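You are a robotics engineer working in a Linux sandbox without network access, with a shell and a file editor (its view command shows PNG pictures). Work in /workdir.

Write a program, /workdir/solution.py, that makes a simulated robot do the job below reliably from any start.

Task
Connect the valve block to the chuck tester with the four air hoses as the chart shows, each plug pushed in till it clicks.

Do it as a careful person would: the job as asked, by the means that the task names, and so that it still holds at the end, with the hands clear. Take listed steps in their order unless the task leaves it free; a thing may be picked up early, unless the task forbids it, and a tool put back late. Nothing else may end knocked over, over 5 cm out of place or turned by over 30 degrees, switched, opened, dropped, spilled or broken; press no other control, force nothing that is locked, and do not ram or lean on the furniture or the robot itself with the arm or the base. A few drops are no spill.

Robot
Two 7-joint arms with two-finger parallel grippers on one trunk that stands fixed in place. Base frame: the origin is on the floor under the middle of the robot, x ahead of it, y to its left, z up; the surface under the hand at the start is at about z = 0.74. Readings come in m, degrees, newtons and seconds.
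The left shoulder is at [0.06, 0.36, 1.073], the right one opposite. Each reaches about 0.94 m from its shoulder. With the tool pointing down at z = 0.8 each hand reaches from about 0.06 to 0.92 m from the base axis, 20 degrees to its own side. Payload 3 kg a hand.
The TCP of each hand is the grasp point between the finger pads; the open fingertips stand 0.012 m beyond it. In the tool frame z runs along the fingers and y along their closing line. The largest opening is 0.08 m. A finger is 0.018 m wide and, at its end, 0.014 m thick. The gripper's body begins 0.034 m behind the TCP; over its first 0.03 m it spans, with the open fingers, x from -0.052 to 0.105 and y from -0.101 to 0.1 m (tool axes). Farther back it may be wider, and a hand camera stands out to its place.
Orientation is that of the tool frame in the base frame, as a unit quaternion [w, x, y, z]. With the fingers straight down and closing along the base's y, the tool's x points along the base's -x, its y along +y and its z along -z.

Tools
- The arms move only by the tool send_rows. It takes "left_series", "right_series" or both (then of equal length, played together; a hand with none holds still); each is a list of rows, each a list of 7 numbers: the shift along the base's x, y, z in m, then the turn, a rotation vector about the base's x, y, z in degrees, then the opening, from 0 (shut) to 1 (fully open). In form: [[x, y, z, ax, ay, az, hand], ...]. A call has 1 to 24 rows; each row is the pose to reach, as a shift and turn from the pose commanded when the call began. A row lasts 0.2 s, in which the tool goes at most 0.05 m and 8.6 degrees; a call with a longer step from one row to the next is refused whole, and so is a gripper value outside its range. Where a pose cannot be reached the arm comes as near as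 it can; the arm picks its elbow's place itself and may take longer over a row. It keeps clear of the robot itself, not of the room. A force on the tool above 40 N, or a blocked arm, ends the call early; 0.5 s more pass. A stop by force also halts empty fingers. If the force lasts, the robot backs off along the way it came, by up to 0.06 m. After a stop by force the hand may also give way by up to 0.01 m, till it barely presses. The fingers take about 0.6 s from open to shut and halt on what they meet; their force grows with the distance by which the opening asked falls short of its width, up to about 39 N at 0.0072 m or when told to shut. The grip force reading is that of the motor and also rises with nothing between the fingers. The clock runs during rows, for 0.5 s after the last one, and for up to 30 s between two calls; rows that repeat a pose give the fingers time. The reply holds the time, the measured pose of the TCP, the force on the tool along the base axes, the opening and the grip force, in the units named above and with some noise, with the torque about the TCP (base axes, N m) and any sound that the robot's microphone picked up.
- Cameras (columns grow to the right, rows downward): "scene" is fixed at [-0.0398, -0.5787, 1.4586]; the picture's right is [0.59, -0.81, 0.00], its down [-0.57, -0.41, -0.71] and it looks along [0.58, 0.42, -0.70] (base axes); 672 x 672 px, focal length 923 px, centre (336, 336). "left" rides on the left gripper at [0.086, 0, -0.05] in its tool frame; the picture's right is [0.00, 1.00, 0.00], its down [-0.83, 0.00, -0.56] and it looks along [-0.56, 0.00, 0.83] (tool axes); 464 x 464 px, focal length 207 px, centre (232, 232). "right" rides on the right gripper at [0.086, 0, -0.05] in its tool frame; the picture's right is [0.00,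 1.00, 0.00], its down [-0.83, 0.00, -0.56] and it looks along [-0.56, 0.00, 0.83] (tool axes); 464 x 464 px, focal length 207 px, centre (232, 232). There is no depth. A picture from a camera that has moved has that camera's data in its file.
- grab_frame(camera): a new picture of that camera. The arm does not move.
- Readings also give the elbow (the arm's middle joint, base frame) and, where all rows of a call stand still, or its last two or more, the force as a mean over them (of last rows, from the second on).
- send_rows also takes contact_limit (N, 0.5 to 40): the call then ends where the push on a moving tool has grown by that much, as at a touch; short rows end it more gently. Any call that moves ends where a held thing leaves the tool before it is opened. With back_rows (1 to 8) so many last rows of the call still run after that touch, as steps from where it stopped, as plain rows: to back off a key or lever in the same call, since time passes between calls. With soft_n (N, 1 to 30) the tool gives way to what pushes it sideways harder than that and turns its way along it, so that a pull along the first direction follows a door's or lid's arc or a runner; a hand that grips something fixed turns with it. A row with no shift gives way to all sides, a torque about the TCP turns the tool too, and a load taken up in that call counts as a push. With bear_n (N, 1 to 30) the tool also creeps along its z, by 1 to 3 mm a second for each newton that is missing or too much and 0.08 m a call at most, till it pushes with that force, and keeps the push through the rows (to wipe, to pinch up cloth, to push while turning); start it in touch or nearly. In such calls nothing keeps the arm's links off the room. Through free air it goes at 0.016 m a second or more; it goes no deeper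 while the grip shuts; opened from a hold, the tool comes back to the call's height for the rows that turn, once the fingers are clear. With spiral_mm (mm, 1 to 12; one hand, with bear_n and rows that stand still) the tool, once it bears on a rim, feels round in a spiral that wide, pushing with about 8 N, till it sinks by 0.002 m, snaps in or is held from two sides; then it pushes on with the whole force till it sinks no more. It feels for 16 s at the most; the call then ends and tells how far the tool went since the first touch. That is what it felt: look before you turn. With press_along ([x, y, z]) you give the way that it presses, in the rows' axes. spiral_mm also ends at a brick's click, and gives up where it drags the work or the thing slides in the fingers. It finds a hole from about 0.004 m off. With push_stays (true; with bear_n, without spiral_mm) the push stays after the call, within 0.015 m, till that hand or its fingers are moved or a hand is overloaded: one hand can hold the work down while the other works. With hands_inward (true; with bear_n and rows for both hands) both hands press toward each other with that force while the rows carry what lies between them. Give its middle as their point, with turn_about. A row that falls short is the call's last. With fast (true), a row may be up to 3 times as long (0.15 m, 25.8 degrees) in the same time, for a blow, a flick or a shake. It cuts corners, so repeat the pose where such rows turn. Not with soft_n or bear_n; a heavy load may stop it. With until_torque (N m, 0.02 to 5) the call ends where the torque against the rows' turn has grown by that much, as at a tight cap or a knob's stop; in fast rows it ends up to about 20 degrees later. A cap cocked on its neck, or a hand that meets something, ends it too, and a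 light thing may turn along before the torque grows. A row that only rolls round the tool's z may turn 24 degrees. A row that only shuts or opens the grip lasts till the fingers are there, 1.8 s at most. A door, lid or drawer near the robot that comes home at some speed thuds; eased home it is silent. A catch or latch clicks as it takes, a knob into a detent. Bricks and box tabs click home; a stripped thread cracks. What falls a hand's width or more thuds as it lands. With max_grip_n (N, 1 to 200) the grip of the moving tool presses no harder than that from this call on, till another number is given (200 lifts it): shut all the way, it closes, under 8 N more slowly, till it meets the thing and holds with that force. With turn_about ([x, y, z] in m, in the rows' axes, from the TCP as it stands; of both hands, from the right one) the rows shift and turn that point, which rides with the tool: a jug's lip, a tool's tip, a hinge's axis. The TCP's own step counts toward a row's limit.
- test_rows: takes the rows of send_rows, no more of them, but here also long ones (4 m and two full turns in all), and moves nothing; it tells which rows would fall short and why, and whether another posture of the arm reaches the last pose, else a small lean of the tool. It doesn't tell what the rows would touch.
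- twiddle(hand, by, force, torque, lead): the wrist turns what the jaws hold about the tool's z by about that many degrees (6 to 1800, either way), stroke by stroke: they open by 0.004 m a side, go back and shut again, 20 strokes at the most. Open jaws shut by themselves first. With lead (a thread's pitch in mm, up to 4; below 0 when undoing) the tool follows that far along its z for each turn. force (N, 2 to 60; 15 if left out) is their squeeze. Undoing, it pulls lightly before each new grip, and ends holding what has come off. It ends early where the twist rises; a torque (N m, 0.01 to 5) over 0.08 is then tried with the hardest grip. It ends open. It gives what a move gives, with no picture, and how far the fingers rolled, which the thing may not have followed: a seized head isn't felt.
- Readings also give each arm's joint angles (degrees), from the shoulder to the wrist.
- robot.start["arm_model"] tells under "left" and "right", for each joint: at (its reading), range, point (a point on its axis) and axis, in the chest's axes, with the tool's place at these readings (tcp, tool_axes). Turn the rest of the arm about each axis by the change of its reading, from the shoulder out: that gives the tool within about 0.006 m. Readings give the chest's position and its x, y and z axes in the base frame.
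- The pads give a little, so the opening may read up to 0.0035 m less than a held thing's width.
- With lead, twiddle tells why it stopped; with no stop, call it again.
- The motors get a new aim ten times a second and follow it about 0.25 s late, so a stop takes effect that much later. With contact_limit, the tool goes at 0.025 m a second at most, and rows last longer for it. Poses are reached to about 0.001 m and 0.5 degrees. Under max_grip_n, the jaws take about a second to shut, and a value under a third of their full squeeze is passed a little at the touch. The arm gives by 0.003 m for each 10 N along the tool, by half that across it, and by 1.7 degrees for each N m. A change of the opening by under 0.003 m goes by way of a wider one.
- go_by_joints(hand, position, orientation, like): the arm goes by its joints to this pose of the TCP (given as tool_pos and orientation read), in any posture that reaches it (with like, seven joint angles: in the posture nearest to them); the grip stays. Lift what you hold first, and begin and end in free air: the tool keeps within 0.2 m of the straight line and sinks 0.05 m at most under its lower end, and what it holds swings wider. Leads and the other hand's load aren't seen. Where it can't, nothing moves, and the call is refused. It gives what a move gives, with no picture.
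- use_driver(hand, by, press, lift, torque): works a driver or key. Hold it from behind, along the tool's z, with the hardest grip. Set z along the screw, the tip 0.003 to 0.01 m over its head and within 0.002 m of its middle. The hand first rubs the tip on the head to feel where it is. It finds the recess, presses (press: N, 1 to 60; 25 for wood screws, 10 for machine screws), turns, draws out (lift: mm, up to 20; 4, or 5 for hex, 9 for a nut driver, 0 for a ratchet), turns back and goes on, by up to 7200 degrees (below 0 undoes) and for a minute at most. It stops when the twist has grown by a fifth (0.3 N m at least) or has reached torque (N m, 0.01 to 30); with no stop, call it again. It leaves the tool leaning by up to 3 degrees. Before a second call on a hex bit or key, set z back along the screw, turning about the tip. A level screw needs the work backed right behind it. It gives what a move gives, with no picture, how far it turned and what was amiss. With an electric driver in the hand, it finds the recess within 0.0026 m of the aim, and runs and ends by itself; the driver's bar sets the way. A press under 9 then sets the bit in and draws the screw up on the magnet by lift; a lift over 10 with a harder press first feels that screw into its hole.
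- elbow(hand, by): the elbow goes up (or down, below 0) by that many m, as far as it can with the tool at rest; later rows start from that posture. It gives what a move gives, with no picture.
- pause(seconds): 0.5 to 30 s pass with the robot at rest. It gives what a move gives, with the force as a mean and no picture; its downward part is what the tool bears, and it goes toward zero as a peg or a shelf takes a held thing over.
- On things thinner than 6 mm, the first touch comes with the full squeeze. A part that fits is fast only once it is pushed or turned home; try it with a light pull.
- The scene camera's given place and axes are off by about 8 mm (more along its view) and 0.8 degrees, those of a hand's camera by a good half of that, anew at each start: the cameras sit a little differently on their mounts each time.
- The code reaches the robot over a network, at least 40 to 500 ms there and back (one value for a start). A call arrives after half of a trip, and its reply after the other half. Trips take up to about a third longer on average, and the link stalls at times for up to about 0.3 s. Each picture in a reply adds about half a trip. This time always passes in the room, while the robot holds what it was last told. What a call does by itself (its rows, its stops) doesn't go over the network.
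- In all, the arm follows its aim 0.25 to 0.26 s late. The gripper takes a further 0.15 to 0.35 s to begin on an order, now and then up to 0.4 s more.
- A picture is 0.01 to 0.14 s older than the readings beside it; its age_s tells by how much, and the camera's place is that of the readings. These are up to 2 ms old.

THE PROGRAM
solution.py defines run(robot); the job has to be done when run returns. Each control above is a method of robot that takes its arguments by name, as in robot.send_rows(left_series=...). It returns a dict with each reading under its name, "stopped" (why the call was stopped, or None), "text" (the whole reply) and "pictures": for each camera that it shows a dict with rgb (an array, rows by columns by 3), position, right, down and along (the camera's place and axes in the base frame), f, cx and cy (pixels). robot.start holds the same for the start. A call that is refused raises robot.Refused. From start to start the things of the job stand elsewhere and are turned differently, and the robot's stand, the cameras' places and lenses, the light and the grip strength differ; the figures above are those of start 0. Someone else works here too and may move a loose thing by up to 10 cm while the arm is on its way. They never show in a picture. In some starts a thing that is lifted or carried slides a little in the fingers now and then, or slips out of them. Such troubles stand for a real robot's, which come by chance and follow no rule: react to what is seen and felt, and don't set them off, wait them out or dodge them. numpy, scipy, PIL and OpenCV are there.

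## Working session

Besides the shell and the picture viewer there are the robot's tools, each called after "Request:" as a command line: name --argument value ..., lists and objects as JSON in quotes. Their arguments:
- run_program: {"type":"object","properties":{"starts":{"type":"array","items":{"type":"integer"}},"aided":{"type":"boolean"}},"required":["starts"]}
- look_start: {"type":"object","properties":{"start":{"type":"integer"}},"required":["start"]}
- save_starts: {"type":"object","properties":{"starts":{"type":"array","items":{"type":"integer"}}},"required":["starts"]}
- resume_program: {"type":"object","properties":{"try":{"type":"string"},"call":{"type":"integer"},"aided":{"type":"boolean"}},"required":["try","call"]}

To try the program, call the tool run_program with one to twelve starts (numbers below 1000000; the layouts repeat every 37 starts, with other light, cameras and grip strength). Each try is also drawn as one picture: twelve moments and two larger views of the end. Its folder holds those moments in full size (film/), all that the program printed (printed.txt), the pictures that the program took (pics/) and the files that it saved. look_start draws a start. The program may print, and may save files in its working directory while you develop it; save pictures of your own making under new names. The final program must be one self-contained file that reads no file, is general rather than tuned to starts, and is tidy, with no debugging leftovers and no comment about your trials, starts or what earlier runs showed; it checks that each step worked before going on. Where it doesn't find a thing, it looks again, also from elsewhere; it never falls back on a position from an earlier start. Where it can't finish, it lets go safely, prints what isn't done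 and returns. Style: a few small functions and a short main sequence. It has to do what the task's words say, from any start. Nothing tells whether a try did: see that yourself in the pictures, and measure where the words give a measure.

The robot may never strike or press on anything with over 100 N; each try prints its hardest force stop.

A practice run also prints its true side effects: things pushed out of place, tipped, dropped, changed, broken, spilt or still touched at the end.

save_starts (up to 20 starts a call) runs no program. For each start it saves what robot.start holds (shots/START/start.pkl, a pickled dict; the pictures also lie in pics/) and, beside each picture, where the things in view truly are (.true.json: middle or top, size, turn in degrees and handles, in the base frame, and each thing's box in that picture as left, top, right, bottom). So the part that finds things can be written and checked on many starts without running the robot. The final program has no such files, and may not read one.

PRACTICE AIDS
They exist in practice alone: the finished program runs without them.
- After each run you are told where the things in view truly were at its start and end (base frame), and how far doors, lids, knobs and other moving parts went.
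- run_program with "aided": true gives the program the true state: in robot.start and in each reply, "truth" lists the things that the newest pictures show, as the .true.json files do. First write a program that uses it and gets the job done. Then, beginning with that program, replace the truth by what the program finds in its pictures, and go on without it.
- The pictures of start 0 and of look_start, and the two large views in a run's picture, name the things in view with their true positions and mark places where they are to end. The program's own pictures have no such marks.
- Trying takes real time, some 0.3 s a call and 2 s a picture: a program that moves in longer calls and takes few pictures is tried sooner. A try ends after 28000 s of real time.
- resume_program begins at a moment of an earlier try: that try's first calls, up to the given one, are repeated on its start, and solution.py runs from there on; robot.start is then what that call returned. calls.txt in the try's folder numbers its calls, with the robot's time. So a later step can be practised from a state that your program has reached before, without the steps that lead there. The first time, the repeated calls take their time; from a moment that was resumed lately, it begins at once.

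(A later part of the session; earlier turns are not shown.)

```bash
cd /workdir; ls; wc -l src/*; cat src/a_head.py src/b_arm.py src/c_view.py
```

```text
__pycache__
build.sh
dev
pics
runs
shots
solution.py
src
start0
v
   36 src/a_head.py
   82 src/b_arm.py
  134 src/c_view.py
   91 src/d_plug.py
  126 src/e_bench.py
  212 src/f_work.py
   15 src/t_prof.py
   18 src/t_survey.py
   63 src/z_debug.py
  777 total
"""Connects the valve block to the chuck tester with four air hoses."""
from collections import Counter
from dataclasses import dataclass

import cv2
import numpy as np
from scipy.optimize import least_squares
from scipy.spatial.transform import Rotation

# The chart: valve port and tester port of each hose. Labels run from the robot's left.
CHART = {"red": ("1", "BOOST"), "blue": ("2", "OPEN"), "yellow": ("3", "BLOW"), "green": ("4", "SEAT")}
LABELS = {"left": ("1", "2", "3", "4"), "right": ("BLOW", "SEAT", "BOOST", "OPEN")}
SIDE = {"left": 1, "right": -1}
# Hue in degrees, and the saturation at the edge of a hose against the bench.
TINTS = {"red": (2, 0.45), "yellow": (46, 0.54), "green": (132, 0.33), "blue": (220, 0.42)}

# Sizes in m.
BENCH_Z, PLUG_Z = 0.74, 0.748
PORT_HEIGHT, PORT_PITCH, BLOCK_OFFSET, RING_RADIUS = 0.045, 0.04, 0.11, 0.0043
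HALF_BODY, TIP_AHEAD = 0.015, 0.030
UP = np.array([0.0, 0.0, 1.0])


class Trouble(Exception):
    """A step did not work."""


def towards(heading):
    """The level unit vector of a heading in degrees."""
    return np.array([np.cos(np.radians(heading)), np.sin(np.radians(heading)), 0.0])


def wrap(angle, middle=0.0):
    return (angle - middle + 180.0) % 360.0 - 180.0 + middle


# ---------------------------------------------------------------- arms

def attitude(heading, lean, roll=0.0):
    """The tool's rotation: the camera on the heading's side, the fingers pointing `lean` that way."""
    return Rotation.from_euler("ZYX", [heading, -lean, 180.0 + roll], degrees=True)


class Arm:
    """One arm with its camera. Keeps the commanded pose, from which rows are counted."""

    def __init__(self, robot, name):
        self.robot, self.name, self.side = robot, name, SIDE[name]
        self.reply = robot.start
        self.opening = self.read("width")
        self.mount = np.zeros(6)
        self.heading = 180.0 * self.side
        self.resync()

    def read(self, what):
        return np.array(self.reply[f"{self.name}_{what}"], float)

    @property
    def pos(self):
        return self.read("tool_pos")

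    @property
    def rot(self):
        return Rotation.from_quat(np.roll(self.read("orientation"), -1))

    def resync(self):
        """Takes the measured pose as the commanded one."""
        self.aim, self.aim_rot = self.pos, self.rot
        heading, pitch, roll = self.rot.as_euler("ZYX", degrees=True)
        self.heading, self.lean, self.roll = wrap(heading, self.heading), -pitch, wrap(roll - 180.0)

    def send(self, poses, **options):
        """Plays (position, rotation) pairs as rows; tells whether they all ran."""
        rows = [[*(pos - self.aim), *(rot * self.aim_rot.inv()).as_rotvec(degrees=True),
                 min(self.opening / 0.08, 1.0)] for pos, rot in poses]
        self.reply = self.robot.send_rows(**{f"{self.name}_series": np.array(rows).tolist()}, **options)
        self.aim, self.aim_rot = poses[-1]
        return not self.reply["stopped"]

    def move(self, pos, angles=None, step=0.04, **options):
        """Goes straight to a place and to (heading, lean, roll); tells whether it got there."""
        start = np.r_[self.aim, self.heading, self.lean, self.roll]
        end = np.r_[pos, start[3:] if angles is None else angles]
        way = end - start
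        count = int(max(np.linalg.norm(way[:3]) / step, np.linalg.norm(way[3:]) / 7.0)) + 1
        points = np.linspace(start, end, count + 1)[1:]
        for part in np.array_split(points, (count + 23) // 24):
            ran = self.send([(p[:3], attitude(*p[3:])) for p in part], **options)
            self.heading, self.lean, self.roll = part[-1, 3:]
            turn_left = np.degrees((self.rot * self.aim_rot.inv()).magnitude())
            if not ran or np.linalg.norm(self.pos - self.aim) > 0.012 or turn_left > 4.0:
                self.resync()
                return False
        return True

    def go(self, pos, angles=None, step=0.04):
        """A move through free air, which has to arrive."""
        if not self.move(pos, angles, step):
            raise Trouble(f"the {self.name} hand did not reach {np.round(pos, 3)}")

    def stay(self, rows=1, **options):
        return self.send([(self.aim, self.aim_rot)] * rows, **options)

    def grip(self, opening):
        self.opening = opening
        self.stay(3)

    def holds(self):
        """Whether the fingers are shut on something as wide as a plug."""
        return self.opening == 0 and 0.0135 < self.read("width") < 0.0195

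    def snap(self):
        return self.robot.grab_frame(camera=self.name)["pictures"][self.name]

    def look(self):
        return View(self.snap(), self.mount)


# ---------------------------------------------------------------- pictures

class View:
    """A picture with its camera, corrected by the error of the camera's mount (shift, turn)."""

    def __init__(self, picture, mount):
        axes = np.column_stack([picture[k] for k in ("right", "down", "along")])
        self.rgb, self.f = np.asarray(picture["rgb"]), picture["f"]
        self.centre = np.array([picture["cx"], picture["cy"]]) - 0.5
        self.pos = picture["position"] + axes @ mount[:3]
        self.axes = axes @ Rotation.from_rotvec(mount[3:]).as_matrix()

    def pixel(self, points):
        local = (points - self.pos) @ self.axes
        return self.centre + self.f * local[..., :2] / np.maximum(local[..., 2:], 1e-3)

    def sample(self, image, points):
        """The image's values at a two-dimensional array of points in the room."""
        return cv2.remap(image, self.pixel(points).astype(np.float32), None, cv2.INTER_LINEAR)


def grid(origin, first, second, reach_first, reach_second, step):
    """Points on a plane round the origin, rows along `first`, columns along `second`."""
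    a, b = (step * np.arange(-round(r / step), round(r / step) + 1) for r in (reach_first, reach_second))
    return origin + a[:, None, None] * np.asarray(first) + b[None, :, None] * np.asarray(second)


def mean_over(image, weights):
    return cv2.filter2D(image, -1, weights / weights.sum())


def peak(scores):
    return np.unravel_index(np.argmax(scores), scores.shape)


# ---------------------------------------------------------------- the two blocks

@dataclass
class Row:
    """A row of ports: its middle, and the heading in which plugs go in."""
    middle: np.ndarray
    heading: float

    def at(self, inward, leftward=0.0, up=0.0):
        return self.middle + inward * towards(self.heading) + leftward * towards(self.heading + 90) + up * UP

    def local(self, points):
        return (points - self.middle) @ np.column_stack([towards(self.heading), towards(self.heading + 90), UP])

    def ports(self):
        return np.array([self.at(0, k * PORT_PITCH) for k in (1.5, 0.5, -0.5, -1.5)])

    def block(self, name):
        return Row(self.at(0, SIDE[name] * BLOCK_OFFSET), self.heading)


def brass(rgb):
    hue, saturation, value = cv2.split(cv2.cvtColor(rgb, cv2.COLOR_RGB2HSV))
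    return ((hue > 12) & (hue < 34) & (saturation > 105) & (value > 30)).astype(np.float32)


def spot_station(views):
    """The row of all eight brass collars, roughly, or None."""
    best, step = (0.45, None), 0.002
    comb = np.zeros((7, 201), np.float32)
    for name in SIDE:
        for port in Row(np.zeros(3), 0).block(name).ports():
            k = 100 + round(port[1] / step)
            comb[:, k - 3:k + 4] += 1
            comb[:, k - 12:k - 7] -= 0.7
            comb[:, k + 8:k + 13] -= 0.7
    comb /= comb[comb > 0].sum()
    masks = [brass(view.rgb) for view in views]
    for heading in range(-16, 17, 2):
        points = grid([0.62, 0, BENCH_Z + PORT_HEIGHT], towards(heading), towards(heading + 90), 0.25, 0.6, step)
        seen = sum(view.sample(np.ones_like(mask), points) for view, mask in zip(views, masks))
        found = sum(view.sample(mask, points) for view, mask in zip(views, masks))
        scores = cv2.filter2D(found / np.maximum(seen, 1), -1, comb)
        if scores.max() > best[0]:
            best = scores.max(), Row(points[peak(scores)], heading)
    return best[1]


def spot_rings(view, block, reach):
    """Pixels of the steel rings round a block's four holes, as (index, pixel)."""
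    step, half = 0.00025, 32
    a, b = step * np.mgrid[-half:half + 1, -half:half + 1]
    radius = np.hypot(a, b)
    ring, hole = np.exp(-((radius - RING_RADIUS) / 0.0006) ** 2), radius < 0.0033
    collar = (radius > 0.0055) & (radius < 0.0075)
    quarters = [a > abs(b), -a > abs(b), b > abs(a), -b > abs(a)]
    red, _, blue = cv2.split(view.rgb.astype(np.float32))

    def contrast(patch, bright, dark):
        steps = [mean_over(patch, bright * q) - mean_over(patch, dark * q) for q in quarters]
        return np.prod(np.maximum(steps, 0), axis=0) ** 0.25

    rings = []
    for k, port in enumerate(block.ports()):
        points = grid(port, UP, towards(block.heading + 90), reach + half * step, reach + half * step, step)
        score = (contrast(view.sample(blue, points), ring, hole | collar)
                 * contrast(view.sample((red - blue) / (red + blue + 20), points), collar, hole) ** 2)
        inner = np.s_[half:-half, half:-half]
        if score[inner].max() > 0.1:
            rings.append((k, view.pixel(points[inner][peak(score[inner])])))
    return rings


def fit_block(pictures, block):
    """The block's row and the camera's mount error that fit the rings in the pictures, or None."""
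    def unpack(x):
        return Row(x[6:9], np.degrees(x[9])), x[:6]

    def misses(x):
        ports, views = unpack(x)[0].ports(), [View(picture, x[:6]) for picture in pictures]
        return np.array([views[i].pixel(ports[k]) - pixel for i, k, pixel in rings]).reshape(-1, 2)

    def errors(x):
        return np.r_[(misses(x) * weights[:, None]).ravel(), 0.15 * x[:6] / np.repeat([0.004, 0.008], 3),
                     0.15 * (x[8] - BENCH_Z - PORT_HEIGHT) / 0.0003]

    x = np.r_[np.zeros(6), block.middle, np.radians(block.heading)]
    for count, reach, tolerances in ((3, 0.019, (100, 10, 3, 1.5)), (None, 0.014, (10, 3, 1.5)),
                                     (None, 0.003, (2, 1, 0.5))):
        rings = [(i, k, pixel) for i, picture in enumerate(pictures[:count])
                 for k, pixel in spot_rings(View(picture, x[:6]), unpack(x)[0], reach)]
        if len(rings) < 6:
            return None
        for tolerance in tolerances:
            weights = 1 / np.hypot(1, np.hypot(*misses(x).T) / tolerance)
            x = least_squares(errors, x, method="lm").x
    return unpack(x) if np.sum(np.hypot(*misses(x).T) < 0.7) >= 3.3 * len(pictures) else None
```

```bash
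cd /workdir; cat src/d_plug.py src/e_bench.py
```

```text
# ---------------------------------------------------------------- plugs

@dataclass
class Plug:
    """A loose plug: the middle of its coloured body, and the heading of its tip."""
    colour: str
    middle: np.ndarray
    heading: float
    score: float

    def at(self, ahead, leftward=0.0, up=0.0):
        return Row(self.middle, self.heading).at(ahead, leftward, up)


def corners(row, ahead, leftward, up):
    return np.array([row.at(a, b, c) for a in ahead for b in leftward for c in up])


def outline(view, points):
    return cv2.convexHull(view.pixel(points).round().astype(np.int32))


def colour_masks(view, hidden=()):
    """For each hose, how surely each pixel shows it; blank within the hidden boxes."""
    hue, saturation, value = cv2.split(cv2.cvtColor(view.rgb.astype(np.float32), cv2.COLOR_RGB2HSV))
    saturation[value < 35] = 0
    for box in hidden:
        cv2.fillConvexPoly(saturation, outline(view, box), 0)
    return {colour: np.clip(0.5 + (saturation - edge) / 0.12, 0, 1) * (abs(wrap(hue - middle)) < 22)
            for colour, (middle, edge) in TINTS.items()}


def plug_pattern(step):
    """Weights for a plug's outline, tip in the last rows, with its hose behind."""
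    ahead, aside, _ = grid(np.zeros(3), [1, 0, 0], [0, 1, 0], 0.036, 0.016, step).transpose(2, 0, 1)
    along, across = abs(ahead), abs(aside)
    parts = ((1.0, (along < 0.015) & (across < 0.009)),
             (-0.5, (along < 0.015) & (across > 0.009) & (across < 0.014)),
             (-0.4, (along > 0.015) & (along < 0.020) & (across < 0.009)),
             (-0.2, (ahead > 0.023) & (across < 0.005)),
             (0.2, (ahead < -0.023) & (across < 0.005)))
    pattern = sum(weight * part / part.sum() for weight, part in parts).astype(np.float32)
    return cv2.GaussianBlur(pattern, (0, 0), 0.001 / step)


def match_plug(view, mask, colour, near, headings, reach, step):
    """The plug that fits the mask best near a place."""
    pattern, fits = plug_pattern(step), []
    for heading in headings:
        points = grid(near, towards(heading), towards(heading + 90), 0.036 + reach, 0.016 + reach, step)
        scores = cv2.matchTemplate(view.sample(mask, points), pattern, cv2.TM_CCORR)
        middle = points[tuple(np.add(peak(scores), np.array(pattern.shape) // 2))]
        fits.append(Plug(colour, middle, heading, scores.max()))
    return max(fits, key=lambda plug: plug.score)


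def find_plugs(view, mask, colour, points):
    """The plugs of one colour on a 1 mm grid of points, the best first."""
    filled = cv2.GaussianBlur(view.sample(mask, points), (0, 0), 5)
    plugs = []
    while filled.max() > 0.65 and len(plugs) < 30:
        spot = peak(filled)
        rough = match_plug(view, mask, colour, points[spot], range(0, 360, 15), 0.01, 0.001)
        plugs.append(match_plug(view, mask, colour, rough.middle, rough.heading + np.arange(-10, 11), 0.002, 0.0004))
        cv2.circle(filled, (int(spot[1]), int(spot[0])), 18, 0, -1)
    return distinct([plug for plug in plugs if plug.score > 0.62])


def distinct(plugs):
    """The plugs, the best first, without second sightings of the same one."""
    kept = []
    for plug in sorted(plugs, key=lambda plug: -plug.score):
        if all(np.linalg.norm(plug.middle - other.middle) > 0.055 for other in kept):
            kept.append(plug)
    return kept


def held_shift(view, plug):
    """How far the held plug sits ahead of and above where it should, from its body's two ends; or None."""
    points = grid(plug.middle, towards(plug.heading), towards(plug.heading + 90), 0.04, 0.003, 0.00025)
    filled = view.sample(colour_masks(view)[plug.colour], points).mean(axis=1) > 0.5
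    edges = np.flatnonzero(np.diff(np.r_[False, filled, False])).reshape(-1, 2)
    bodies = [run for run in 0.00025 * (edges - 0.5) - 0.04 if run[0] < 0 < run[1]]
    if not bodies:
        return None
    ahead, _, above = Row(plug.middle, plug.heading).local(view.pos)
    slopes = (ahead - bodies[0]) / above
    ends = np.array([-HALF_BODY, HALF_BODY]) + slopes * [-0.008, 0.008]
    return np.linalg.solve(np.column_stack([[1, 1], -slopes]), bodies[0] - ends)


# ---------------------------------------------------------------- the bench

def box_points(*spans):
    return np.stack(np.meshgrid(*(np.linspace(a, b, int((b - a) / 0.016) + 2) for a, b in spans)), -1).reshape(-1, 3)


# The gripper in its own axes: body, rear box, camera, wrist; and a finger from its pad outward.
HAND = np.vstack([box_points((-0.017, 0.017), (-0.101, 0.101), (-0.105, -0.034)),
                  box_points((-0.052, -0.028), (-0.018, 0.018), (-0.081, -0.044)),
                  box_points((0.071, 0.105), (-0.013, 0.013), (-0.083, -0.063)),
                  box_points((0.08, 0.092), (-0.013, 0.013), (-0.06, -0.049)),
                  box_points((-0.05, 0.05), (-0.1, 0.1), (-0.2, -0.105))[::3]])
FINGER = np.vstack([box_points((-0.009, 0.009), (0, 0.014), (-0.012, 0.012)),
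                    box_points((-0.009, 0.009), (0.01, 0.026), (-0.034, -0.018))])

# Collars, blocks, solenoids, chuck and chart, seen from the middle of the ports:
# how far inward each begins, its middle leftward, its half width, its bottom and its top.
STANDING = ((0.0, 0.0, 0.18, -0.011, 0.011), (0.011, 0.0, 0.197, -1, 0.038), (0.018, 0.11, 0.075, -1, 0.067),
            (0.012, -0.11, 0.03, -1, 0.061), (0.06, 0.0, 0.6, -1, 0.07), (0.10, 0.0, 0.6, -1, 0.3))


class Bench:
    """What is known about the work: the blocks, the seated plugs and what did not work."""

    def __init__(self, station):
        self.station, self.blocks = station, {}
        self.seated, self.misses, self.rakes, self.raked = set(), Counter(), Counter(), []

    def port(self, colour, name):
        label = CHART[colour][name == "right"]
        return Row(self.blocks[name].ports()[LABELS[name].index(label)], self.station.heading)

    def open_ends(self):
        return [(colour, name) for colour in CHART for name in SIDE if (colour, name) not in self.seated]

    def masks(self, view):
        """The colour masks without the blocks and the seated plugs."""
        hidden = [corners(self.station, (0, 0.07), (-0.19, 0.19), (-0.012, 0.07))]
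        hidden += [corners(self.port(*end), (-0.033, 0), (-0.011, 0.011), (-0.01, 0.01)) for end in self.seated]
        return colour_masks(view, hidden)

    def has_room(self, pos, angles, opening, filled=None, margin=0.005):
        """Whether the gripper stays clear of what stands there, and of the plugs in the filled ports."""
        fingers = [(FINGER + [0, opening / 2, 0]) * [1, side, 1] for side in (1, -1)]
        inward, leftward, up = self.station.local(pos + attitude(*angles).apply(np.vstack([HAND, *fingers]))).T
        plugs = [(-0.038, self.station.local(self.port(*end).middle)[1], 0.009, -1, 0.009)
                 for end in (self.seated if filled is None else filled)]
        return not any(np.any((inward > front - margin) & (abs(leftward - middle) < half + margin)
                              & (up > bottom) & (up < top + 0.002))
                       for front, middle, half, bottom, top in (*STANDING, *plugs))


def survey(arms):
    """Finds the two blocks, and with them each camera's mount error."""
    for x, y, z in ((0.45, -0.05, 1.02), (0.42, -0.15, 1.06), (0.48, 0.05, 1.06)):
        for arm in arms.values():
            arm.go([x, y + 0.22 * arm.side, z], (180 * arm.side, -8, 0))
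        station = spot_station([arm.look() for arm in arms.values()])
        if station:
            break
    else:
        raise Trouble("the blocks were not found")
    bench = Bench(station)
    for arm in arms.values():
        park(arm, bench)
    for arm in arms.values():
        bench.blocks[arm.name], arm.mount = measure_block(arm, station.block(arm.name))
        park(arm, bench)
    left, right = bench.blocks["left"].middle, bench.blocks["right"].middle
    bench.station = Row((left + right) / 2, np.degrees(np.arctan2(right[0] - left[0], left[1] - right[1])))
    return bench


def measure_block(arm, block):
    """Looks at a block from five sides, and again from shifted places if that does not fit."""
    for back, higher in ((0, 0), (0.012, 0.015), (0.02, -0.005)):
        pictures = []
        for inward, outward, up, turn, lean in ((-0.04, 0, 0.10, 205, -5), (-0.05, 0, 0.065, 180, -18),
                                                (-0.05, 0, 0.07, 150, -15), (-0.115, -0.03, 0.06, 85, 15),
                                                (-0.15, 0, 0.06, 0, 30)):
            arm.go(block.at(inward - back, outward * arm.side, up + higher),
                   (block.heading + turn * arm.side, lean, 0))
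            arm.stay()
            pictures.append(arm.snap())
        fit = fit_block(pictures, block)
        if fit:
            return fit
        arm.go(block.at(-0.13, 0, 0.15), (block.heading + 180 * arm.side, 0, 0))
    raise Trouble(f"the ports of the {arm.name} block were not found")


def park(arm, bench, inward=0.0, outward=0.0, turn=0.0):
    """Goes up to the place from which the hand's camera overlooks its half of the bench."""
    if arm.aim[2] < 0.86:
        arm.go(np.r_[arm.aim[:2], 0.86])
    arm.go(bench.station.at(inward - 0.13, (0.26 + outward) * arm.side, 0.215),
           (bench.station.heading + (180 - turn) * arm.side, 10, 0))


def overlook(arms, bench):
    """Both parked hands' views with their masks, and the loose plugs by colour and block."""
    sights, found = {}, {colour: [] for colour in CHART}
    for arm in arms.values():
        view = arm.look()
        sights[arm.name] = view, masks = view, bench.masks(view)
        points = bench_grid(bench.station, -0.14, 0.19 * arm.side, 0.2, 0.27, 0.001)
        for colour in {colour for colour, _ in bench.open_ends()}:
            found[colour] += find_plugs(view, masks[colour], colour, points)
    plugs = {}
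    for colour in CHART:
        ends = [end for end in bench.open_ends() if end[0] == colour]
        seen = sorted(distinct(found[colour])[:len(ends)], key=lambda plug: -bench.station.local(plug.middle)[1])
        if len(seen) < len(ends) and seen and bench.station.local(seen[0].middle)[1] < 0:
            ends.reverse()
        plugs.update(zip(ends, seen))
    for view, masks in sights.values():
        for plug in plugs.values():
            cv2.fillConvexPoly(masks[plug.colour], outline(view, corners(plug, (-0.022, 0.03), (-0.004, 0.004), (0,))), 1)
    return sights, plugs


def bench_grid(station, inward, leftward, reach_inward, reach_leftward, step):
    return grid(station.at(inward, leftward, PLUG_Z - station.middle[2]), towards(station.heading),
                towards(station.heading + 90), reach_inward, reach_leftward, step)
```

```bash
cd /workdir; cat src/f_work.py src/z_debug.py; cat build.sh dev/sec.sh dev/show.py
```

```text
# ---------------------------------------------------------------- the steps

@dataclass
class Grip:
    """How to grip a lying plug: the TCP's place, the tool's angles and the opening."""
    place: np.ndarray
    angles: tuple
    opening: float


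def grip_at(plug, heading, lean):
    height = BENCH_Z + 0.001 + 0.012 * np.cos(np.radians(lean)) + 0.009 * np.sin(np.radians(lean))
    place = np.r_[(plug.middle - 0.0035 * towards(heading))[:2], height]
    return Grip(place, (heading, lean, 0.0), 0.024 + 0.0007 * abs(wrap(heading - plug.heading)))


def plan_grip(bench, name, plug, filled=None, turns=(0, 14, -14, 28, -28)):
    """The plainest grip that there is room for, or None. Shutting fingers turn a plug into line."""
    for turn in turns:
        heading = wrap(plug.heading + turn - bench.station.heading, 90 * SIDE[name])
        for lean in (20, 30, 37) if -40 < heading * SIDE[name] < 225 else ():
            grip = grip_at(plug, bench.station.heading + heading, lean)
            if bench.has_room(grip.place, grip.angles, grip.opening, filled):
                return grip
    return None


def clutter(sight, plug):
    """How much of the ground for the two fingers is taken by hoses."""
    view, masks = sight
    return max(view.sample(sum(masks.values()), grid(plug.at(-0.002, 0.0195 * side), towards(plug.heading),
                                                     towards(plug.heading + 90), 0.012, 0.007, 0.001)).mean()
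               for side in (1, -1))


def touch_down(arm, place):
    """Lowers the fingers gently to a place, or onto what lies there."""
    arm.go(place + 0.026 * UP)
    arm.stay()
    arm.move(place + (arm.aim - arm.pos) * [0.5, 0.5, 0], step=0.004, contact_limit=5)


def plan_rake(bench, name, sight, plug):
    """A free spot behind the hose near its plug, and the hand's pose that puts one fingertip there."""
    view, masks = sight
    station = bench.station
    points = bench_grid(station, *station.local(plug.middle)[:2], 0.2, 0.25, 0.002)
    ahead, aside, _ = grid(np.zeros(3), [1, 0, 0], [0, 1, 0], 0.024, 0.008, 0.002).transpose(2, 0, 1)
    under = mean_over(view.sample(sum(masks.values()), points), 1.0 * (abs(ahead) < 0.011))
    before = mean_over(view.sample(masks[plug.colour], points), 1.0 * ((ahead < -0.009) & (abs(aside) < 0.005)))
    costs = np.linalg.norm(points - plug.at(-0.028) - 0.018 * towards(station.heading), axis=2) + 0.3 * under
    for earlier in bench.raked:
        costs += 0.04 * (np.linalg.norm(points - earlier, axis=2) < 0.012)
    fit = (before > 0.25) & (under < 0.3)
    for spot in points[fit][np.argsort(costs[fit])]:
        for roll in (15 * SIDE[name], -15 * SIDE[name]):
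            angles = station.heading + 180 * SIDE[name], -30, roll
            tips = attitude(*angles).apply([[0, 0.047, 0.012], [0, -0.047, 0.012]])
            place = np.r_[spot[:2], BENCH_Z + 0.0075] - tips[np.argmin(tips[:, 2])]
            if bench.has_room(place, angles, 0.08):
                return spot, place, angles
    raise Trouble(f"there is no way to get behind the {plug.colour} hose")


def rake(arm, bench, sight, plug):
    """Draws a hose towards the robot with one fingertip, so that there is room to grip its plug."""
    spot, place, angles = plan_rake(bench, arm.name, sight, plug)
    bench.raked.append(spot)
    inward = bench.station.local(spot)[0]
    way = min(max(inward + 0.14, 0.035) + 0.25 * np.linalg.norm(spot - plug.middle), inward + 0.215)
    arm.opening = 0.08
    arm.go(place + 0.1 * UP, angles)
    touch_down(arm, place)
    arm.move(arm.aim - way * towards(bench.station.heading), step=0.007, contact_limit=10)


def pick_up(arm, bench, plug):
    """Grips a plug after a close look; returns where its middle is in the tool's axes."""
    grip = plan_grip(bench, arm.name, plug)
    arm.opening = 0.05
    arm.go(grip.place + 0.1 * UP, grip.angles)
    arm.stay()
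    view = arm.look()
    points = bench_grid(bench.station, *bench.station.local(plug.middle)[:2], 0.03, 0.03, 0.001)
    seen = find_plugs(view, bench.masks(view)[plug.colour], plug.colour, points)
    grip = seen and plan_grip(bench, arm.name, seen[0])
    if not grip:
        raise Trouble(f"the {plug.colour} plug is not to be had where it lay")
    arm.opening = grip.opening
    arm.go(grip.place + 0.075 * UP, grip.angles)
    touch_down(arm, grip.place)
    arm.grip(0.0)
    if not arm.holds():
        arm.grip(grip.opening + 0.02)
        raise Trouble(f"the fingers did not get the {plug.colour} plug")
    return arm.rot.inv().apply(seen[0].middle - arm.pos) * [1, 0, 1]


def check_hold(arm, colour, held):
    """Looks at the held plug; returns where its middle now is in the tool's axes."""
    if not arm.holds():
        raise Trouble(f"the {colour} plug slipped out of the fingers")
    shift = held_shift(arm.look(), Plug(colour, arm.pos + arm.rot.apply(held), arm.heading, 1.0))
    if shift is None:
        raise Trouble(f"the {colour} plug is not between the fingers")
    return held


def carry(arm, bench, port, held):
    """Brings the held plug before its port, as low as there is room for."""
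    angles = port.heading, arm.lean, 0.0
    goal = port.at(-0.11, 0, 0.015)
    way = np.linspace(np.r_[arm.aim, arm.heading], np.r_[goal, port.heading], 15)
    rise = next((rise for rise in (0.0, 0.03) if all(
        bench.has_room(pose[:3] + rise * UP, (pose[3], arm.lean), 0.018) for pose in way)), 0.06)
    if rise:
        arm.go(arm.aim + rise * UP, step=0.015)
    arm.go(goal + rise * UP, angles, step=0.02)
    arm.go(port.at(-TIP_AHEAD - 0.015, 0, 0.004) - attitude(*angles).apply(held), step=0.015)
    arm.stay()


def push_in(arm, port, held):
    """Feels the plug into its port, pushes it home and tries it with a light pull."""
    inward = towards(port.heading)
    arm.go(port.at(-TIP_AHEAD - 0.004) - arm.rot.apply(held) + 0.5 * (arm.aim - arm.pos))
    arm.stay(bear_n=20, spiral_mm=6, press_along=inward.tolist())
    arm.resync()
    depth = port.local(arm.pos + arm.rot.apply(held))[0] + TIP_AHEAD
    arm.move(arm.aim - 0.004 * inward, step=0.001)
    pull = arm.read("wrist_force") @ inward
    if not (depth > 0.011 and pull > 4):
        raise Trouble("the plug did not click in")
    arm.go(arm.aim + 0.003 * inward)
    arm.grip(0.024)


def connect(arm, bench, plug):
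    port = bench.port(plug.colour, arm.name)
    held = pick_up(arm, bench, plug)
    arm.go(arm.aim + 0.045 * UP, step=0.015)
    arm.stay()
    held = check_hold(arm, plug.colour, held)
    carry(arm, bench, port, held)
    push_in(arm, port, check_hold(arm, plug.colour, held))
    bench.seated.add((plug.colour, arm.name))


def let_go(arm, bench, sight, colour):
    """Lays what the hand holds on a free part of the bench."""
    if arm.holds():
        station = bench.station
        if station.local(arm.aim)[0] > -0.1:
            arm.move(arm.aim - 0.04 * towards(station.heading), step=0.01)
        spots = [Plug(colour, station.at(inward, outward * arm.side, PLUG_Z - station.middle[2]),
                      station.heading + 45 * arm.side, 1.0)
                 for outward in (0.16, 0.2, 0.12) for inward in (-0.15, -0.18, -0.21)]
        spot = min(spots, key=lambda spot: round(clutter(sight, spot), 1))
        grip = grip_at(spot, spot.heading, arm.lean)
        arm.go(np.r_[arm.aim[:2], max(arm.aim[2], 0.8)])
        arm.go(grip.place + 0.04 * UP, grip.angles, step=0.02)
        touch_down(arm, grip.place)
    arm.grip(max(arm.opening, 0.024))


# ---------------------------------------------------------------- the job

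def effort(bench, sights, plugs, end):
    """How awkward it is to take this plug next."""
    colour, name = end
    other = colour, "left" if name == "right" else "right"
    cost = 4 * clutter(sights[name], plugs[end]) + 0.5 * bench.misses[end]
    if other in plugs:
        cost += 0.3 + 5 * max(np.linalg.norm(plugs[other].middle - bench.port(*end).middle) - 0.4, 0)
    return cost + 3 * abs(bench.station.local(bench.port(*end).middle)[1])


def work(arms, bench, sights, plugs):
    """Does one step: draws a plug away from the blocks, or puts one into its port."""
    stuck = [end for end in plugs if not plan_grip(bench, end[1], plugs[end])]
    tight = [end for end in plugs if end in stuck or not bench.seated
             and not plan_grip(bench, end[1], plugs[end], bench.open_ends(), (0, 14, -14))]
    to_rake = [end for end in tight if bench.rakes[end] < 3 or len(stuck) == len(plugs)]
    if to_rake:
        end = min(to_rake, key=lambda end: (bench.rakes[end], bench.station.local(plugs[end].middle)[0]))
    else:
        end = min(set(plugs) - set(stuck), key=lambda end: effort(bench, sights, plugs, end))
    arm, plug = arms[end[1]], plugs[end]
    try:
        if to_rake:
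            bench.rakes[end] += 1
            rake(arm, bench, sights[arm.name], plug)
        else:
            bench.misses[end] += 1
            connect(arm, bench, plug)
    except Trouble as trouble:
        print(f"Trying again: {trouble}.")
        let_go(arm, bench, sights[arm.name], plug.colour)
    park(arm, bench)


def run(robot):
    arms = {name: Arm(robot, name) for name in SIDE}
    bench = survey(arms)
    for _ in range(30):
        if not bench.open_ends():
            break
        sights, plugs = overlook(arms, bench)
        if not plugs:
            break
        work(arms, bench, sights, plugs)
    print("Not plugged in:", bench.open_ends())


# ================================================================ DEBUG (not in the final file)
import pickle as _pk, traceback as _tb
_LOG, _F = [], open("log.txt", "w")
def _say(*a): print(*a, file=_F, flush=True)
def _r(x, k=1000): return np.round(np.asarray(x, float) * k, 1).tolist()
_N = [0, 0]; _AIM = [np.zeros(3)]
_send = Arm.send
def _send2(self, poses, **o):
    _AIM[0] = poses[-1][0]; return _send(self, poses, **o)
Arm.send = _send2
class _Robot:
    def __init__(self, robot): self._robot, self.start, self.Refused = robot, robot.start, robot.Refused
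    def __getattr__(self, name):
        def call(**kw):
            r = getattr(self._robot, name)(**kw); _N[0] += 1
            if name == "grab_frame": return r
            h = "left" if "left_series" in kw or kw.get("hand") == "left" else "right"
            opt = {k: v for k, v in kw.items() if "series" not in k}
            if name != "test_rows":
                _say(f"   #{_N[0]} t{r.get('clock')} {name[:4]} {h[0]} n{len(kw.get(h + '_series', []))} pos{_r(r[h + '_tool_pos'])} e{_r(r[h + '_tool_pos'] - _AIM[0])} F{r[h + '_wrist_force']} w{r[h + '_width']} j{np.round(r[h + '_joint angles']).astype(int).tolist()}", opt or "", r.get("heard") or "", (r["stopped"] or "")[:70])
            if "spiral_mm" in kw: _say("      spiral:", (r["stopped"] or "")[30:330])
            return r
        return call
_snap = Arm.snap
_TAG = ["start"]
def _snap2(self):
    p = _snap(self); _N[1] += 1
    _LOG.append(dict(tag=_TAG[-1], n=_N[0], arm=self.name, pic={k: (cv2.imencode(".png", np.asarray(v))[1] if k == "rgb" else v) for k, v in p.items()}, mount=self.mount, pos=self.pos, rot=self.rot.as_quat(), width=self.read("width"), info=dict(_INFO)))
    return p
Arm.snap = _snap2
_INFO = {}
def _wrap(name):
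    f = globals()[name]
    def g(*a, **k):
        arm = next((x for x in a if isinstance(x, Arm)), None); plug = next((x for x in a if isinstance(x, Plug)), None)
        bench = next((x for x in a if isinstance(x, Bench)), None)
        if bench: _INFO.update(station=(bench.station.middle, bench.station.heading), seated=list(bench.seated), blocks={n: (b.middle, b.heading) for n, b in bench.blocks.items()})
        if plug: _INFO.update(colour=plug.colour)
        if name not in ("held_shift", "check_hold"): _say(f"{name} @{_N[0]}", arm.name if arm else "", f"{plug.colour} {_r(bench.station.local(plug.middle)[:2])} h{plug.heading} s{plug.score:.2f}" if plug and bench else "")
        _TAG.append(name)
        if name == "rake": _S.append(f"~{plug.colour[0]}{arm.name[0].upper()}")
        if name == "pick_up": _S.append(f"{plug.colour[0]}{arm.name[0].upper()}")
        try:
            r = f(*a, **k)
        except Trouble as t:
            _say(f"!! {name}: {t}"); _S.append(f"!{name}@{_N[0]}"); raise
        finally: _TAG.pop()
        if name == "pick_up": _say("   held", _r(r)); _INFO.update(held=r)
        if name == "held_shift": _say("   shift", None if r is None else _r(r))
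        if name == "overlook": _say("   ", " ".join(f"{c[0]}{n[0].upper()}{np.round(bench.station.local(p.middle)[:2] * 1000).astype(int).tolist()}h{p.heading % 360}s{p.score:.2f}" for (c, n), p in r[1].items()))
        return r
    globals()[name] = g
_S = []
for _n in ("rake", "pick_up", "carry", "push_in", "let_go", "overlook", "measure_block", "check_hold", "held_shift"):
    if _n in globals(): _wrap(_n)
_run = run
def run(robot):
    try: _run(_Robot(robot))
    except Exception: _say(_tb.format_exc()); print(_tb.format_exc()[-400:])
    finally:
        _pk.dump(_LOG, open("log.pkl", "wb")); print(" ".join(_S)); _say("SUMMARY", " ".join(_S))
#!/bin/bash
cd /workdir; cat src/[a-g]_*.py > solution.py; [ "$1" = final ] || cat src/z_debug.py >> solution.py; python -m py_compile solution.py
#!/bin/bash
# sec.sh run from to  : log lines of calls from..to
awk -v a=$2 -v b=$3 '{ if (match($0,/^ +#[0-9]+/)) n=substr($1,2)+0; if (n>=a && n<=b) print }' runs/$1/log.txt | sed "s/ j\[[^]]*\]//; s/ send//; s/'//g; s/, /,/g" | cut -c1-${4:-190}
import sys,pickle; sys.path.insert(0,'dev'); sys.path.insert(0,'.')
import geo,os,numpy as np,cv2
src=''.join(open(f).read() for f in sorted(__import__('glob').glob('src/[a-g]_*.py')))
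exec(src)
def load(d):
    L=pickle.load(open(d+'/log.pkl','rb'))
    for e in L: e['pic']['rgb']=cv2.imdecode(e['pic']['rgb'],cv2.IMREAD_UNCHANGED); e['view']=View(e['pic'],e['mount'])
    return L
def maps(L,step=0.0015):
    O=[e for e in L if e['tag']=='overlook']; ims=[]
    for a,b in zip(O[::2],O[1::2]):
        st=Row(*a['info']['station'])
        im=np.hstack([e['view'].sample(e['view'].rgb,grid(st.at(-0.125,0.19*SIDE[e['arm']],-0.037),[-1,0,0],[0,-1,0],0.195,0.19,step)) for e in (a,b)])
        cv2.putText(im,f"@{a['n']}",(3,14),0,.5,(255,255,255)); ims.append(im)
    return ims
if __name__=='__main__':
    L=load(sys.argv[1]); what=sys.argv[2]
    lo,hi=(int(x) for x in sys.argv[3:5]) if len(sys.argv)>3 else (0,1e9)
    L=[e for e in L if lo<=e['n']<=hi]
    if what=='maps': geo.sheet(maps(L,0.0017),'v/a.png',cols=4)
    else:
        ims=[]
        for e in L:
            if e['tag'] in what.split(','):
                im=e['pic']['rgb'][120:400,92:372].copy(); cv2.putText(im,f"{e['tag']}@{e['n']}",(3,14),0,.5,(255,255,255)); ims.append(im)
        geo.sheet(ims,'v/a.png',cols=6)
```

```bash
cd /workdir; grep -v '^   #' runs/013_start5/log.txt | cut -c1-330; tail -12 runs/013_start0/log.txt | cut -c1-250
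```

```text
measure_block @6 left 
measure_block @24 right 
overlook @42  
    rL[-21, 124]h55s0.78 rR[-108, -335]h276s0.93 bL[-204, 195]h69s0.94 bR[-237, -282]h269s0.93 yL[-98, 158]h100s0.94 yR[14, -314]h86s0.72 gL[-261, 266]h97s0.91 gR[-189, -211]h277s0.93
rake @44 left yellow [-97.6, 157.8] h100 s0.94
overlook @51  
    rL[-77, 142]h69s0.90 rR[-108, -335]h277s0.94 bL[-204, 196]h69s0.94 bR[-237, -282]h269s0.94 yL[-183, 150]h130s0.94 yR[6, -285]h280s0.76 gL[-262, 266]h97s0.91 gR[-189, -211]h277s0.94
rake @53 left red [-77.2, 142.0] h69 s0.90
overlook @60  
    rL[-165, 145]h100s0.91 rR[-110, -333]h271s0.93 bL[-208, 197]h73s0.93 bR[-237, -282]h269s0.93 yL[-189, 152]h125s0.89 yR[6, -284]h280s0.77 gL[-262, 266]h98s0.89 gR[-189, -211]h277s0.95
rake @62 right yellow [6.1, -283.6] h280 s0.77
overlook @69  
    rL[-165, 145]h100s0.90 rR[-109, -333]h270s0.94 bL[-207, 197]h73s0.93 bR[-237, -282]h268s0.94 yL[-188, 153]h124s0.89 yR[-40, -287]h264s0.83 gL[-261, 266]h97s0.91 gR[-188, -210]h278s0.95
rake @71 right yellow [-39.6, -287.2] h264 s0.83
overlook @78  
    rL[-165, 145]h100s0.91 rR[-130, -333]h263s0.94 bL[-207, 197]h72s0.93 bR[-236, -282]h269s0.94 yL[-188, 152]h124s0.89 yR[-111, -288]h251s0.89 gL[-261, 266]h97s0.91 gR[-189, -210]h277s0.93
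pick_up @80 left green [-261.0, 265.6] h97 s0.91
   held [0.1, -0.0, 9.3]
   shift [-26.1, -25.4]
carry @91 left 
   shift [-28.0, -28.9]
push_in @95 left 
      spiral: it sank and bears again, or is held from two sides; the commanded pose is now the measured one
overlook @103  
    rL[-165, 145]h100s0.91 rR[-131, -332]h263s0.94 bL[-212, 197]h92s0.95 bR[-236, -278]h258s0.94 yL[-189, 152]h125s0.85 yR[-111, -288]h251s0.90 gR[-160, -297]h295s0.92
pick_up @105 right green [-159.8, -297.4] h295 s0.92
   held [1.5, 0.0, 7.6]
   shift [-22.3, -27.5]
carry @116 right 
   shift [-23.5, -28.5]
push_in @120 right 
      spiral: 
!! push_in: the plug did not click in
let_go @123 right 
overlook @132  
    rL[-164, 145]h99s0.91 rR[-131, -333]h263s0.94 bL[-202, 221]h82s0.93 bR[-262, -247]h279s0.96 yL[-187, 153]h123s0.87 yR[-111, -289]h251s0.89 gR[-196, -178]h307s0.93
pick_up @134 right green [-196.0, -178.0] h307 s0.93
   held [1.4, -0.0, 8.8]
   shift [-21.4, -27.2]
carry @145 right 
   shift [-22.3, -27.6]
push_in @149 right 
      spiral: 
!! push_in: the plug did not click in
let_go @152 right 
overlook @161  
    rL[-164, 145]h99s0.90 rR[-130, -333]h263s0.95 bL[-199, 227]h79s0.92 bR[-285, -237]h276s0.95 yL[-187, 153]h122s0.87 yR[-111, -288]h250s0.91 gR[-263, -190]h281s0.92
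pick_up @163 left blue [-198.7, 227.3] h79 s0.92
   held [0.9, -0.0, 8.4]
   shift [-24.9, -24.5]
carry @174 left 
   shift [-25.9, -26.6]
push_in @178 left 
      spiral: it sank and bears again, or is held from two sides; the commanded pose is now the measured one
overlook @186  
    rL[-164, 145]h99s0.90 rR[-130, -333]h263s0.96 bR[-313, -206]h248s0.96 yL[-187, 153]h121s0.90 yR[-111, -288]h250s0.90 gR[-274, -205]h280s0.92
pick_up @188 right blue [-313.0, -206.0] h248 s0.96
   held [1.2, 0.0, 8.0]
   shift [-18.4, -21.1]
carry @199 right 
   shift [-19.0, -22.7]
push_in @203 right 
      spiral: 
!! push_in: the plug did not click in
let_go @206 right 
overlook @215  
    rL[-164, 145]h99s0.91 rR[-130, -333]h263s0.94 bR[-180, -164]h309s0.95 yL[-186, 153]h122s0.89 yR[-111, -288]h250s0.89 gR[-275, -206]h281s0.94
pick_up @217 right blue [-180.4, -164.4] h309 s0.95
   held [-0.1, -0.0, 8.0]
   shift [-22.9, -26.4]
carry @228 right 
   shift [-23.0, -27.4]
push_in @232 right 
!! push_in: the right hand did not reach [ 0.585 -0.28   0.794]
let_go @233 right 
overlook @242  
    rL[-164, 145]h98s0.91 rR[-130, -333]h263s0.95 bR[-180, -164]h309s0.95 yL[-187, 153]h122s0.89 yR[-111, -288]h251s0.88 gR[-293, -217]h274s0.94
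pick_up @244 right red [-130.3, -332.6] h263 s0.95
   held [0.7, 0.0, 9.1]
   shift [-20.1, -24.7]
carry @255 right 
   shift [-21.0, -25.8]
push_in @259 right 
      spiral:  it sank and bears again, or is held from two sides; the commanded pose is now the measured one
overlook @267  
    rL[-131, 222]h70s0.94 bR[-207, -177]h292s0.95 yL[-187, 155]h124s0.94 yR[-103, -292]h253s0.90 gR[-293, -216]h274s0.95
pick_up @269 right yellow [-103.4, -291.9] h253 s0.90
   held [1.4, 0.0, 9.1]
   shift [-20.2, -25.4]
carry @280 right 
   shift [-21.2, -26.4]
push_in @284 right 
      spiral:  it sank and bears again, or is held from two sides; the commanded pose is now the measured one
overlook @292  
    rL[-157, 262]h85s0.91 bR[-207, -177]h293s0.94 yL[-196, 301]h118s0.93 gR[-292, -217]h275s0.94
pick_up @294 left yellow [-196.2, 301.5] h118 s0.93
   held [1.9, -0.0, 9.2]
   shift [-24.7, -23.6]
carry @305 left 
   shift [-25.6, -26.2]
push_in @309 left 
      spiral: it sank and bears again, or is held from two sides; the commanded pose is now the measured one
overlook @317  
    rL[-131, 253]h80s0.93 bR[-235, -209]h276s0.93 gR[-311, -235]h266s0.95
pick_up @319 left red [-130.9, 253.5] h80 s0.93
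   held [1.4, 0.0, 7.9]
   shift [-24.7, -23.9]
carry @330 left 
   shift [-26.6, -26.8]
push_in @334 left 
      spiral: it sank and bears again, or is held from two sides; the commanded pose is now the measured one
overlook @342  
    bR[-236, -211]h275s0.93 gR[-311, -235]h266s0.95
pick_up @344 right green [-311.0, -235.0] h266 s0.95
   held [2.4, 0.0, 8.6]
   shift [-21.2, -26.8]
carry @355 right 
!! carry: the right hand did not reach [ 0.57  -0.2    0.796]
let_go @357 right 
overlook @366  
    bR[-237, -211]h275s0.95 gR[-199, -222]h297s0.90
pick_up @368 right green [-198.7, -221.5] h297 s0.90
   held [-1.7, 0.0, 6.9]
   shift [-20.1, -22.5]
carry @379 right 
!! carry: the right hand did not reach [ 0.574 -0.2    0.796]
let_go @381 right 
overlook @390  
    bR[-238, -213]h274s0.93 gR[-205, -223]h296s0.90
pick_up @392 right green [-205.4, -223.0] h296 s0.90
   held [-3.6, -0.0, 15.7]
   shift [-19.8, -25.9]
carry @403 right 
!! carry: the right hand did not reach [ 0.573 -0.2    0.805]
let_go @405 right 
overlook @414  
    bR[-238, -213]h273s0.94 gR[-201, -219]h296s0.90
pick_up @416 right blue [-238.2, -213.0] h273 s0.94
!! pick_up: the fingers did not get the blue plug
let_go @425 right 
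overlook @428  
    bR[-237, -213]h274s0.93 gR[-199, -220]h298s0.90
pick_up @430 right blue [-237.2, -213.3] h274 s0.93
!! pick_up: the fingers did not get the blue plug
let_go @439 right 
overlook @442  
    bR[-237, -213]h274s0.94 gR[-199, -221]h299s0.90
pick_up @444 right green [-199.5, -220.7] h299 s0.90
   held [-1.4, -0.0, 11.8]
   shift [-18.0, -22.5]
carry @455 right 
!! carry: the right hand did not reach [ 0.572 -0.2    0.801]
let_go @457 right 
overlook @466  
    bR[-237, -213]h274s0.93 gR[-198, -216]h297s0.91
pick_up @468 right blue [-237.2, -213.3] h274 s0.93
   held [0.4, 0.0, 8.4]
   shift [-22.5, -27.1]
carry @479 right 
   shift [-21.8, -26.8]
push_in @483 right 
      spiral: 
!! push_in: the plug did not click in
let_go @486 right 
overlook @495  
    bR[-154, -182]h309s0.95 gR[-85, -262]h315s0.90
pick_up @497 right green [-85.0, -262.0] h315 s0.90
   held [-0.1, 0.0, 7.5]
   shift [-23.1, -27.5]
carry @508 right 
   shift [-25.2, -30.1]
push_in @512 right 
      spiral: 
!! push_in: the plug did not click in
let_go @515 right 
overlook @524  
    bR[-229, -204]h280s0.93 gR[-205, -202]h303s0.94
pick_up @526 right blue [-228.7, -204.1] h280 s0.93
!! pick_up: the fingers did not get the blue plug
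let_go @535 right 
overlook @538  
    bR[-242, -208]h273s0.93 gR[-216, -215]h297s0.91
pick_up @540 right green [-216.2, -214.6] h297 s0.91
!! pick_up: the fingers did not get the green plug
let_go @549 right 
overlook @552  
    bR[-255, -210]h269s0.92 gR[-230, -224]h292s0.91
pick_up @554 right green [-229.8, -224.4] h292 s0.91
!! pick_up: the fingers did not get the green plug
let_go @563 right 
overlook @566  
    bR[-258, -211]h267s0.93 gR[-235, -226]h289s0.92
pick_up @568 right blue [-258.0, -210.6] h267 s0.93
!! pick_up: the fingers did not get the blue plug
let_go @577 right 
overlook @580  
    bR[-257, -212]h268s0.90 gR[-235, -230]h287s0.90
pick_up @582 right blue [-256.6, -211.6] h268 s0.90
!! pick_up: the fingers did not get the blue plug
let_go @591 right 
overlook @594  
    bR[-259, -212]h267s0.93 gR[-237, -233]h285s0.91
pick_up @596 right green [-237.1, -232.6] h285 s0.91
!! pick_up: the fingers did not get the green plug
let_go @605 right 
overlook @608  
    bR[-260, -212]h265s0.95 gR[-237, -237]h283s0.92
pick_up @610 right green [-236.8, -236.9] h283 s0.92
!! pick_up: the fingers did not get the green plug
let_go @619 right 
overlook @622  
    bR[-267, -212]h262s0.93 gR[-242, -239]h283s0.92
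pick_up @624 right green [-241.7, -239.3] h283 s0.92
   held [-1.7, -0.0, 15.6]
   shift [-13.3, -16.8]
carry @635 right 
   shift [-15.4, -20.0]
push_in @639 right 
      spiral: 
!! push_in: the plug did not click in
let_go @642 right 
SUMMARY ~yL ~rL ~yR ~yR gL gR !push_in@123 gR !push_in@152 bL bR !push_in@206 bR !push_in@233 rR yR yL rL gR !carry@357 gR !carry@381 gR !carry@405 bR !pick_up@425 bR !pick_up@439 gR !carry@457 bR !push_in@486 gR !push_in@515 bR !pick_up@535 gR !pick_up@549 gR !pick_up@563 bR !pick_up@577 bR !pick_up@591 gR !pick_up@605 gR !pick
    ~~~~^^^^^^^^^^^^^^^^^^^^^^^^^^^^
  File "solution.py", line 668, in work
    park(arm, bench)
    ~~~~^^^^^^^^^^^^
  File "solution.py", line 438, in park
    arm.go(np.r_[arm.aim[:2], 0.86])
    ~~~~~~^^^^^^^^^^^^^^^^^^^^^^^^^^
  File "solution.py", line 99, in go
    raise Trouble(f"the {self.name} hand did not reach {np.round(pos, 3)}")
<run_path>.Trouble: the left hand did not reach [0.409 0.021 0.86 ]

SUMMARY ~rR ~rL
```

```bash
cd /workdir; python dev/show.py runs/013_start5 check_hold; grep shift runs/013_start27/log.txt runs/012_start0/log.txt
```

```text
runs/013_start27/log.txt:   shift [-20.7, -27.2]
runs/013_start27/log.txt:   shift [-22.6, -29.1]
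runs/013_start27/log.txt:   shift [-20.3, -24.5]
runs/013_start27/log.txt:   shift [-19.9, -24.5]
runs/013_start27/log.txt:   shift [-20.5, -23.6]
runs/013_start27/log.txt:   shift [-20.6, -23.7]
runs/013_start27/log.txt:   shift [-18.4, -22.1]
runs/013_start27/log.txt:   shift [-19.6, -22.9]
runs/013_start27/log.txt:   shift [-21.1, -25.8]
runs/013_start27/log.txt:   shift [-20.8, -25.6]
runs/013_start27/log.txt:   shift [-21.8, -27.7]
runs/013_start27/log.txt:   shift [-22.9, -28.7]
runs/013_start27/log.txt:   shift [-19.0, -22.8]
runs/013_start27/log.txt:   shift [-18.7, -22.8]
runs/013_start27/log.txt:   shift [-16.5, -20.0]
runs/013_start27/log.txt:   shift [-17.8, -20.7]
```

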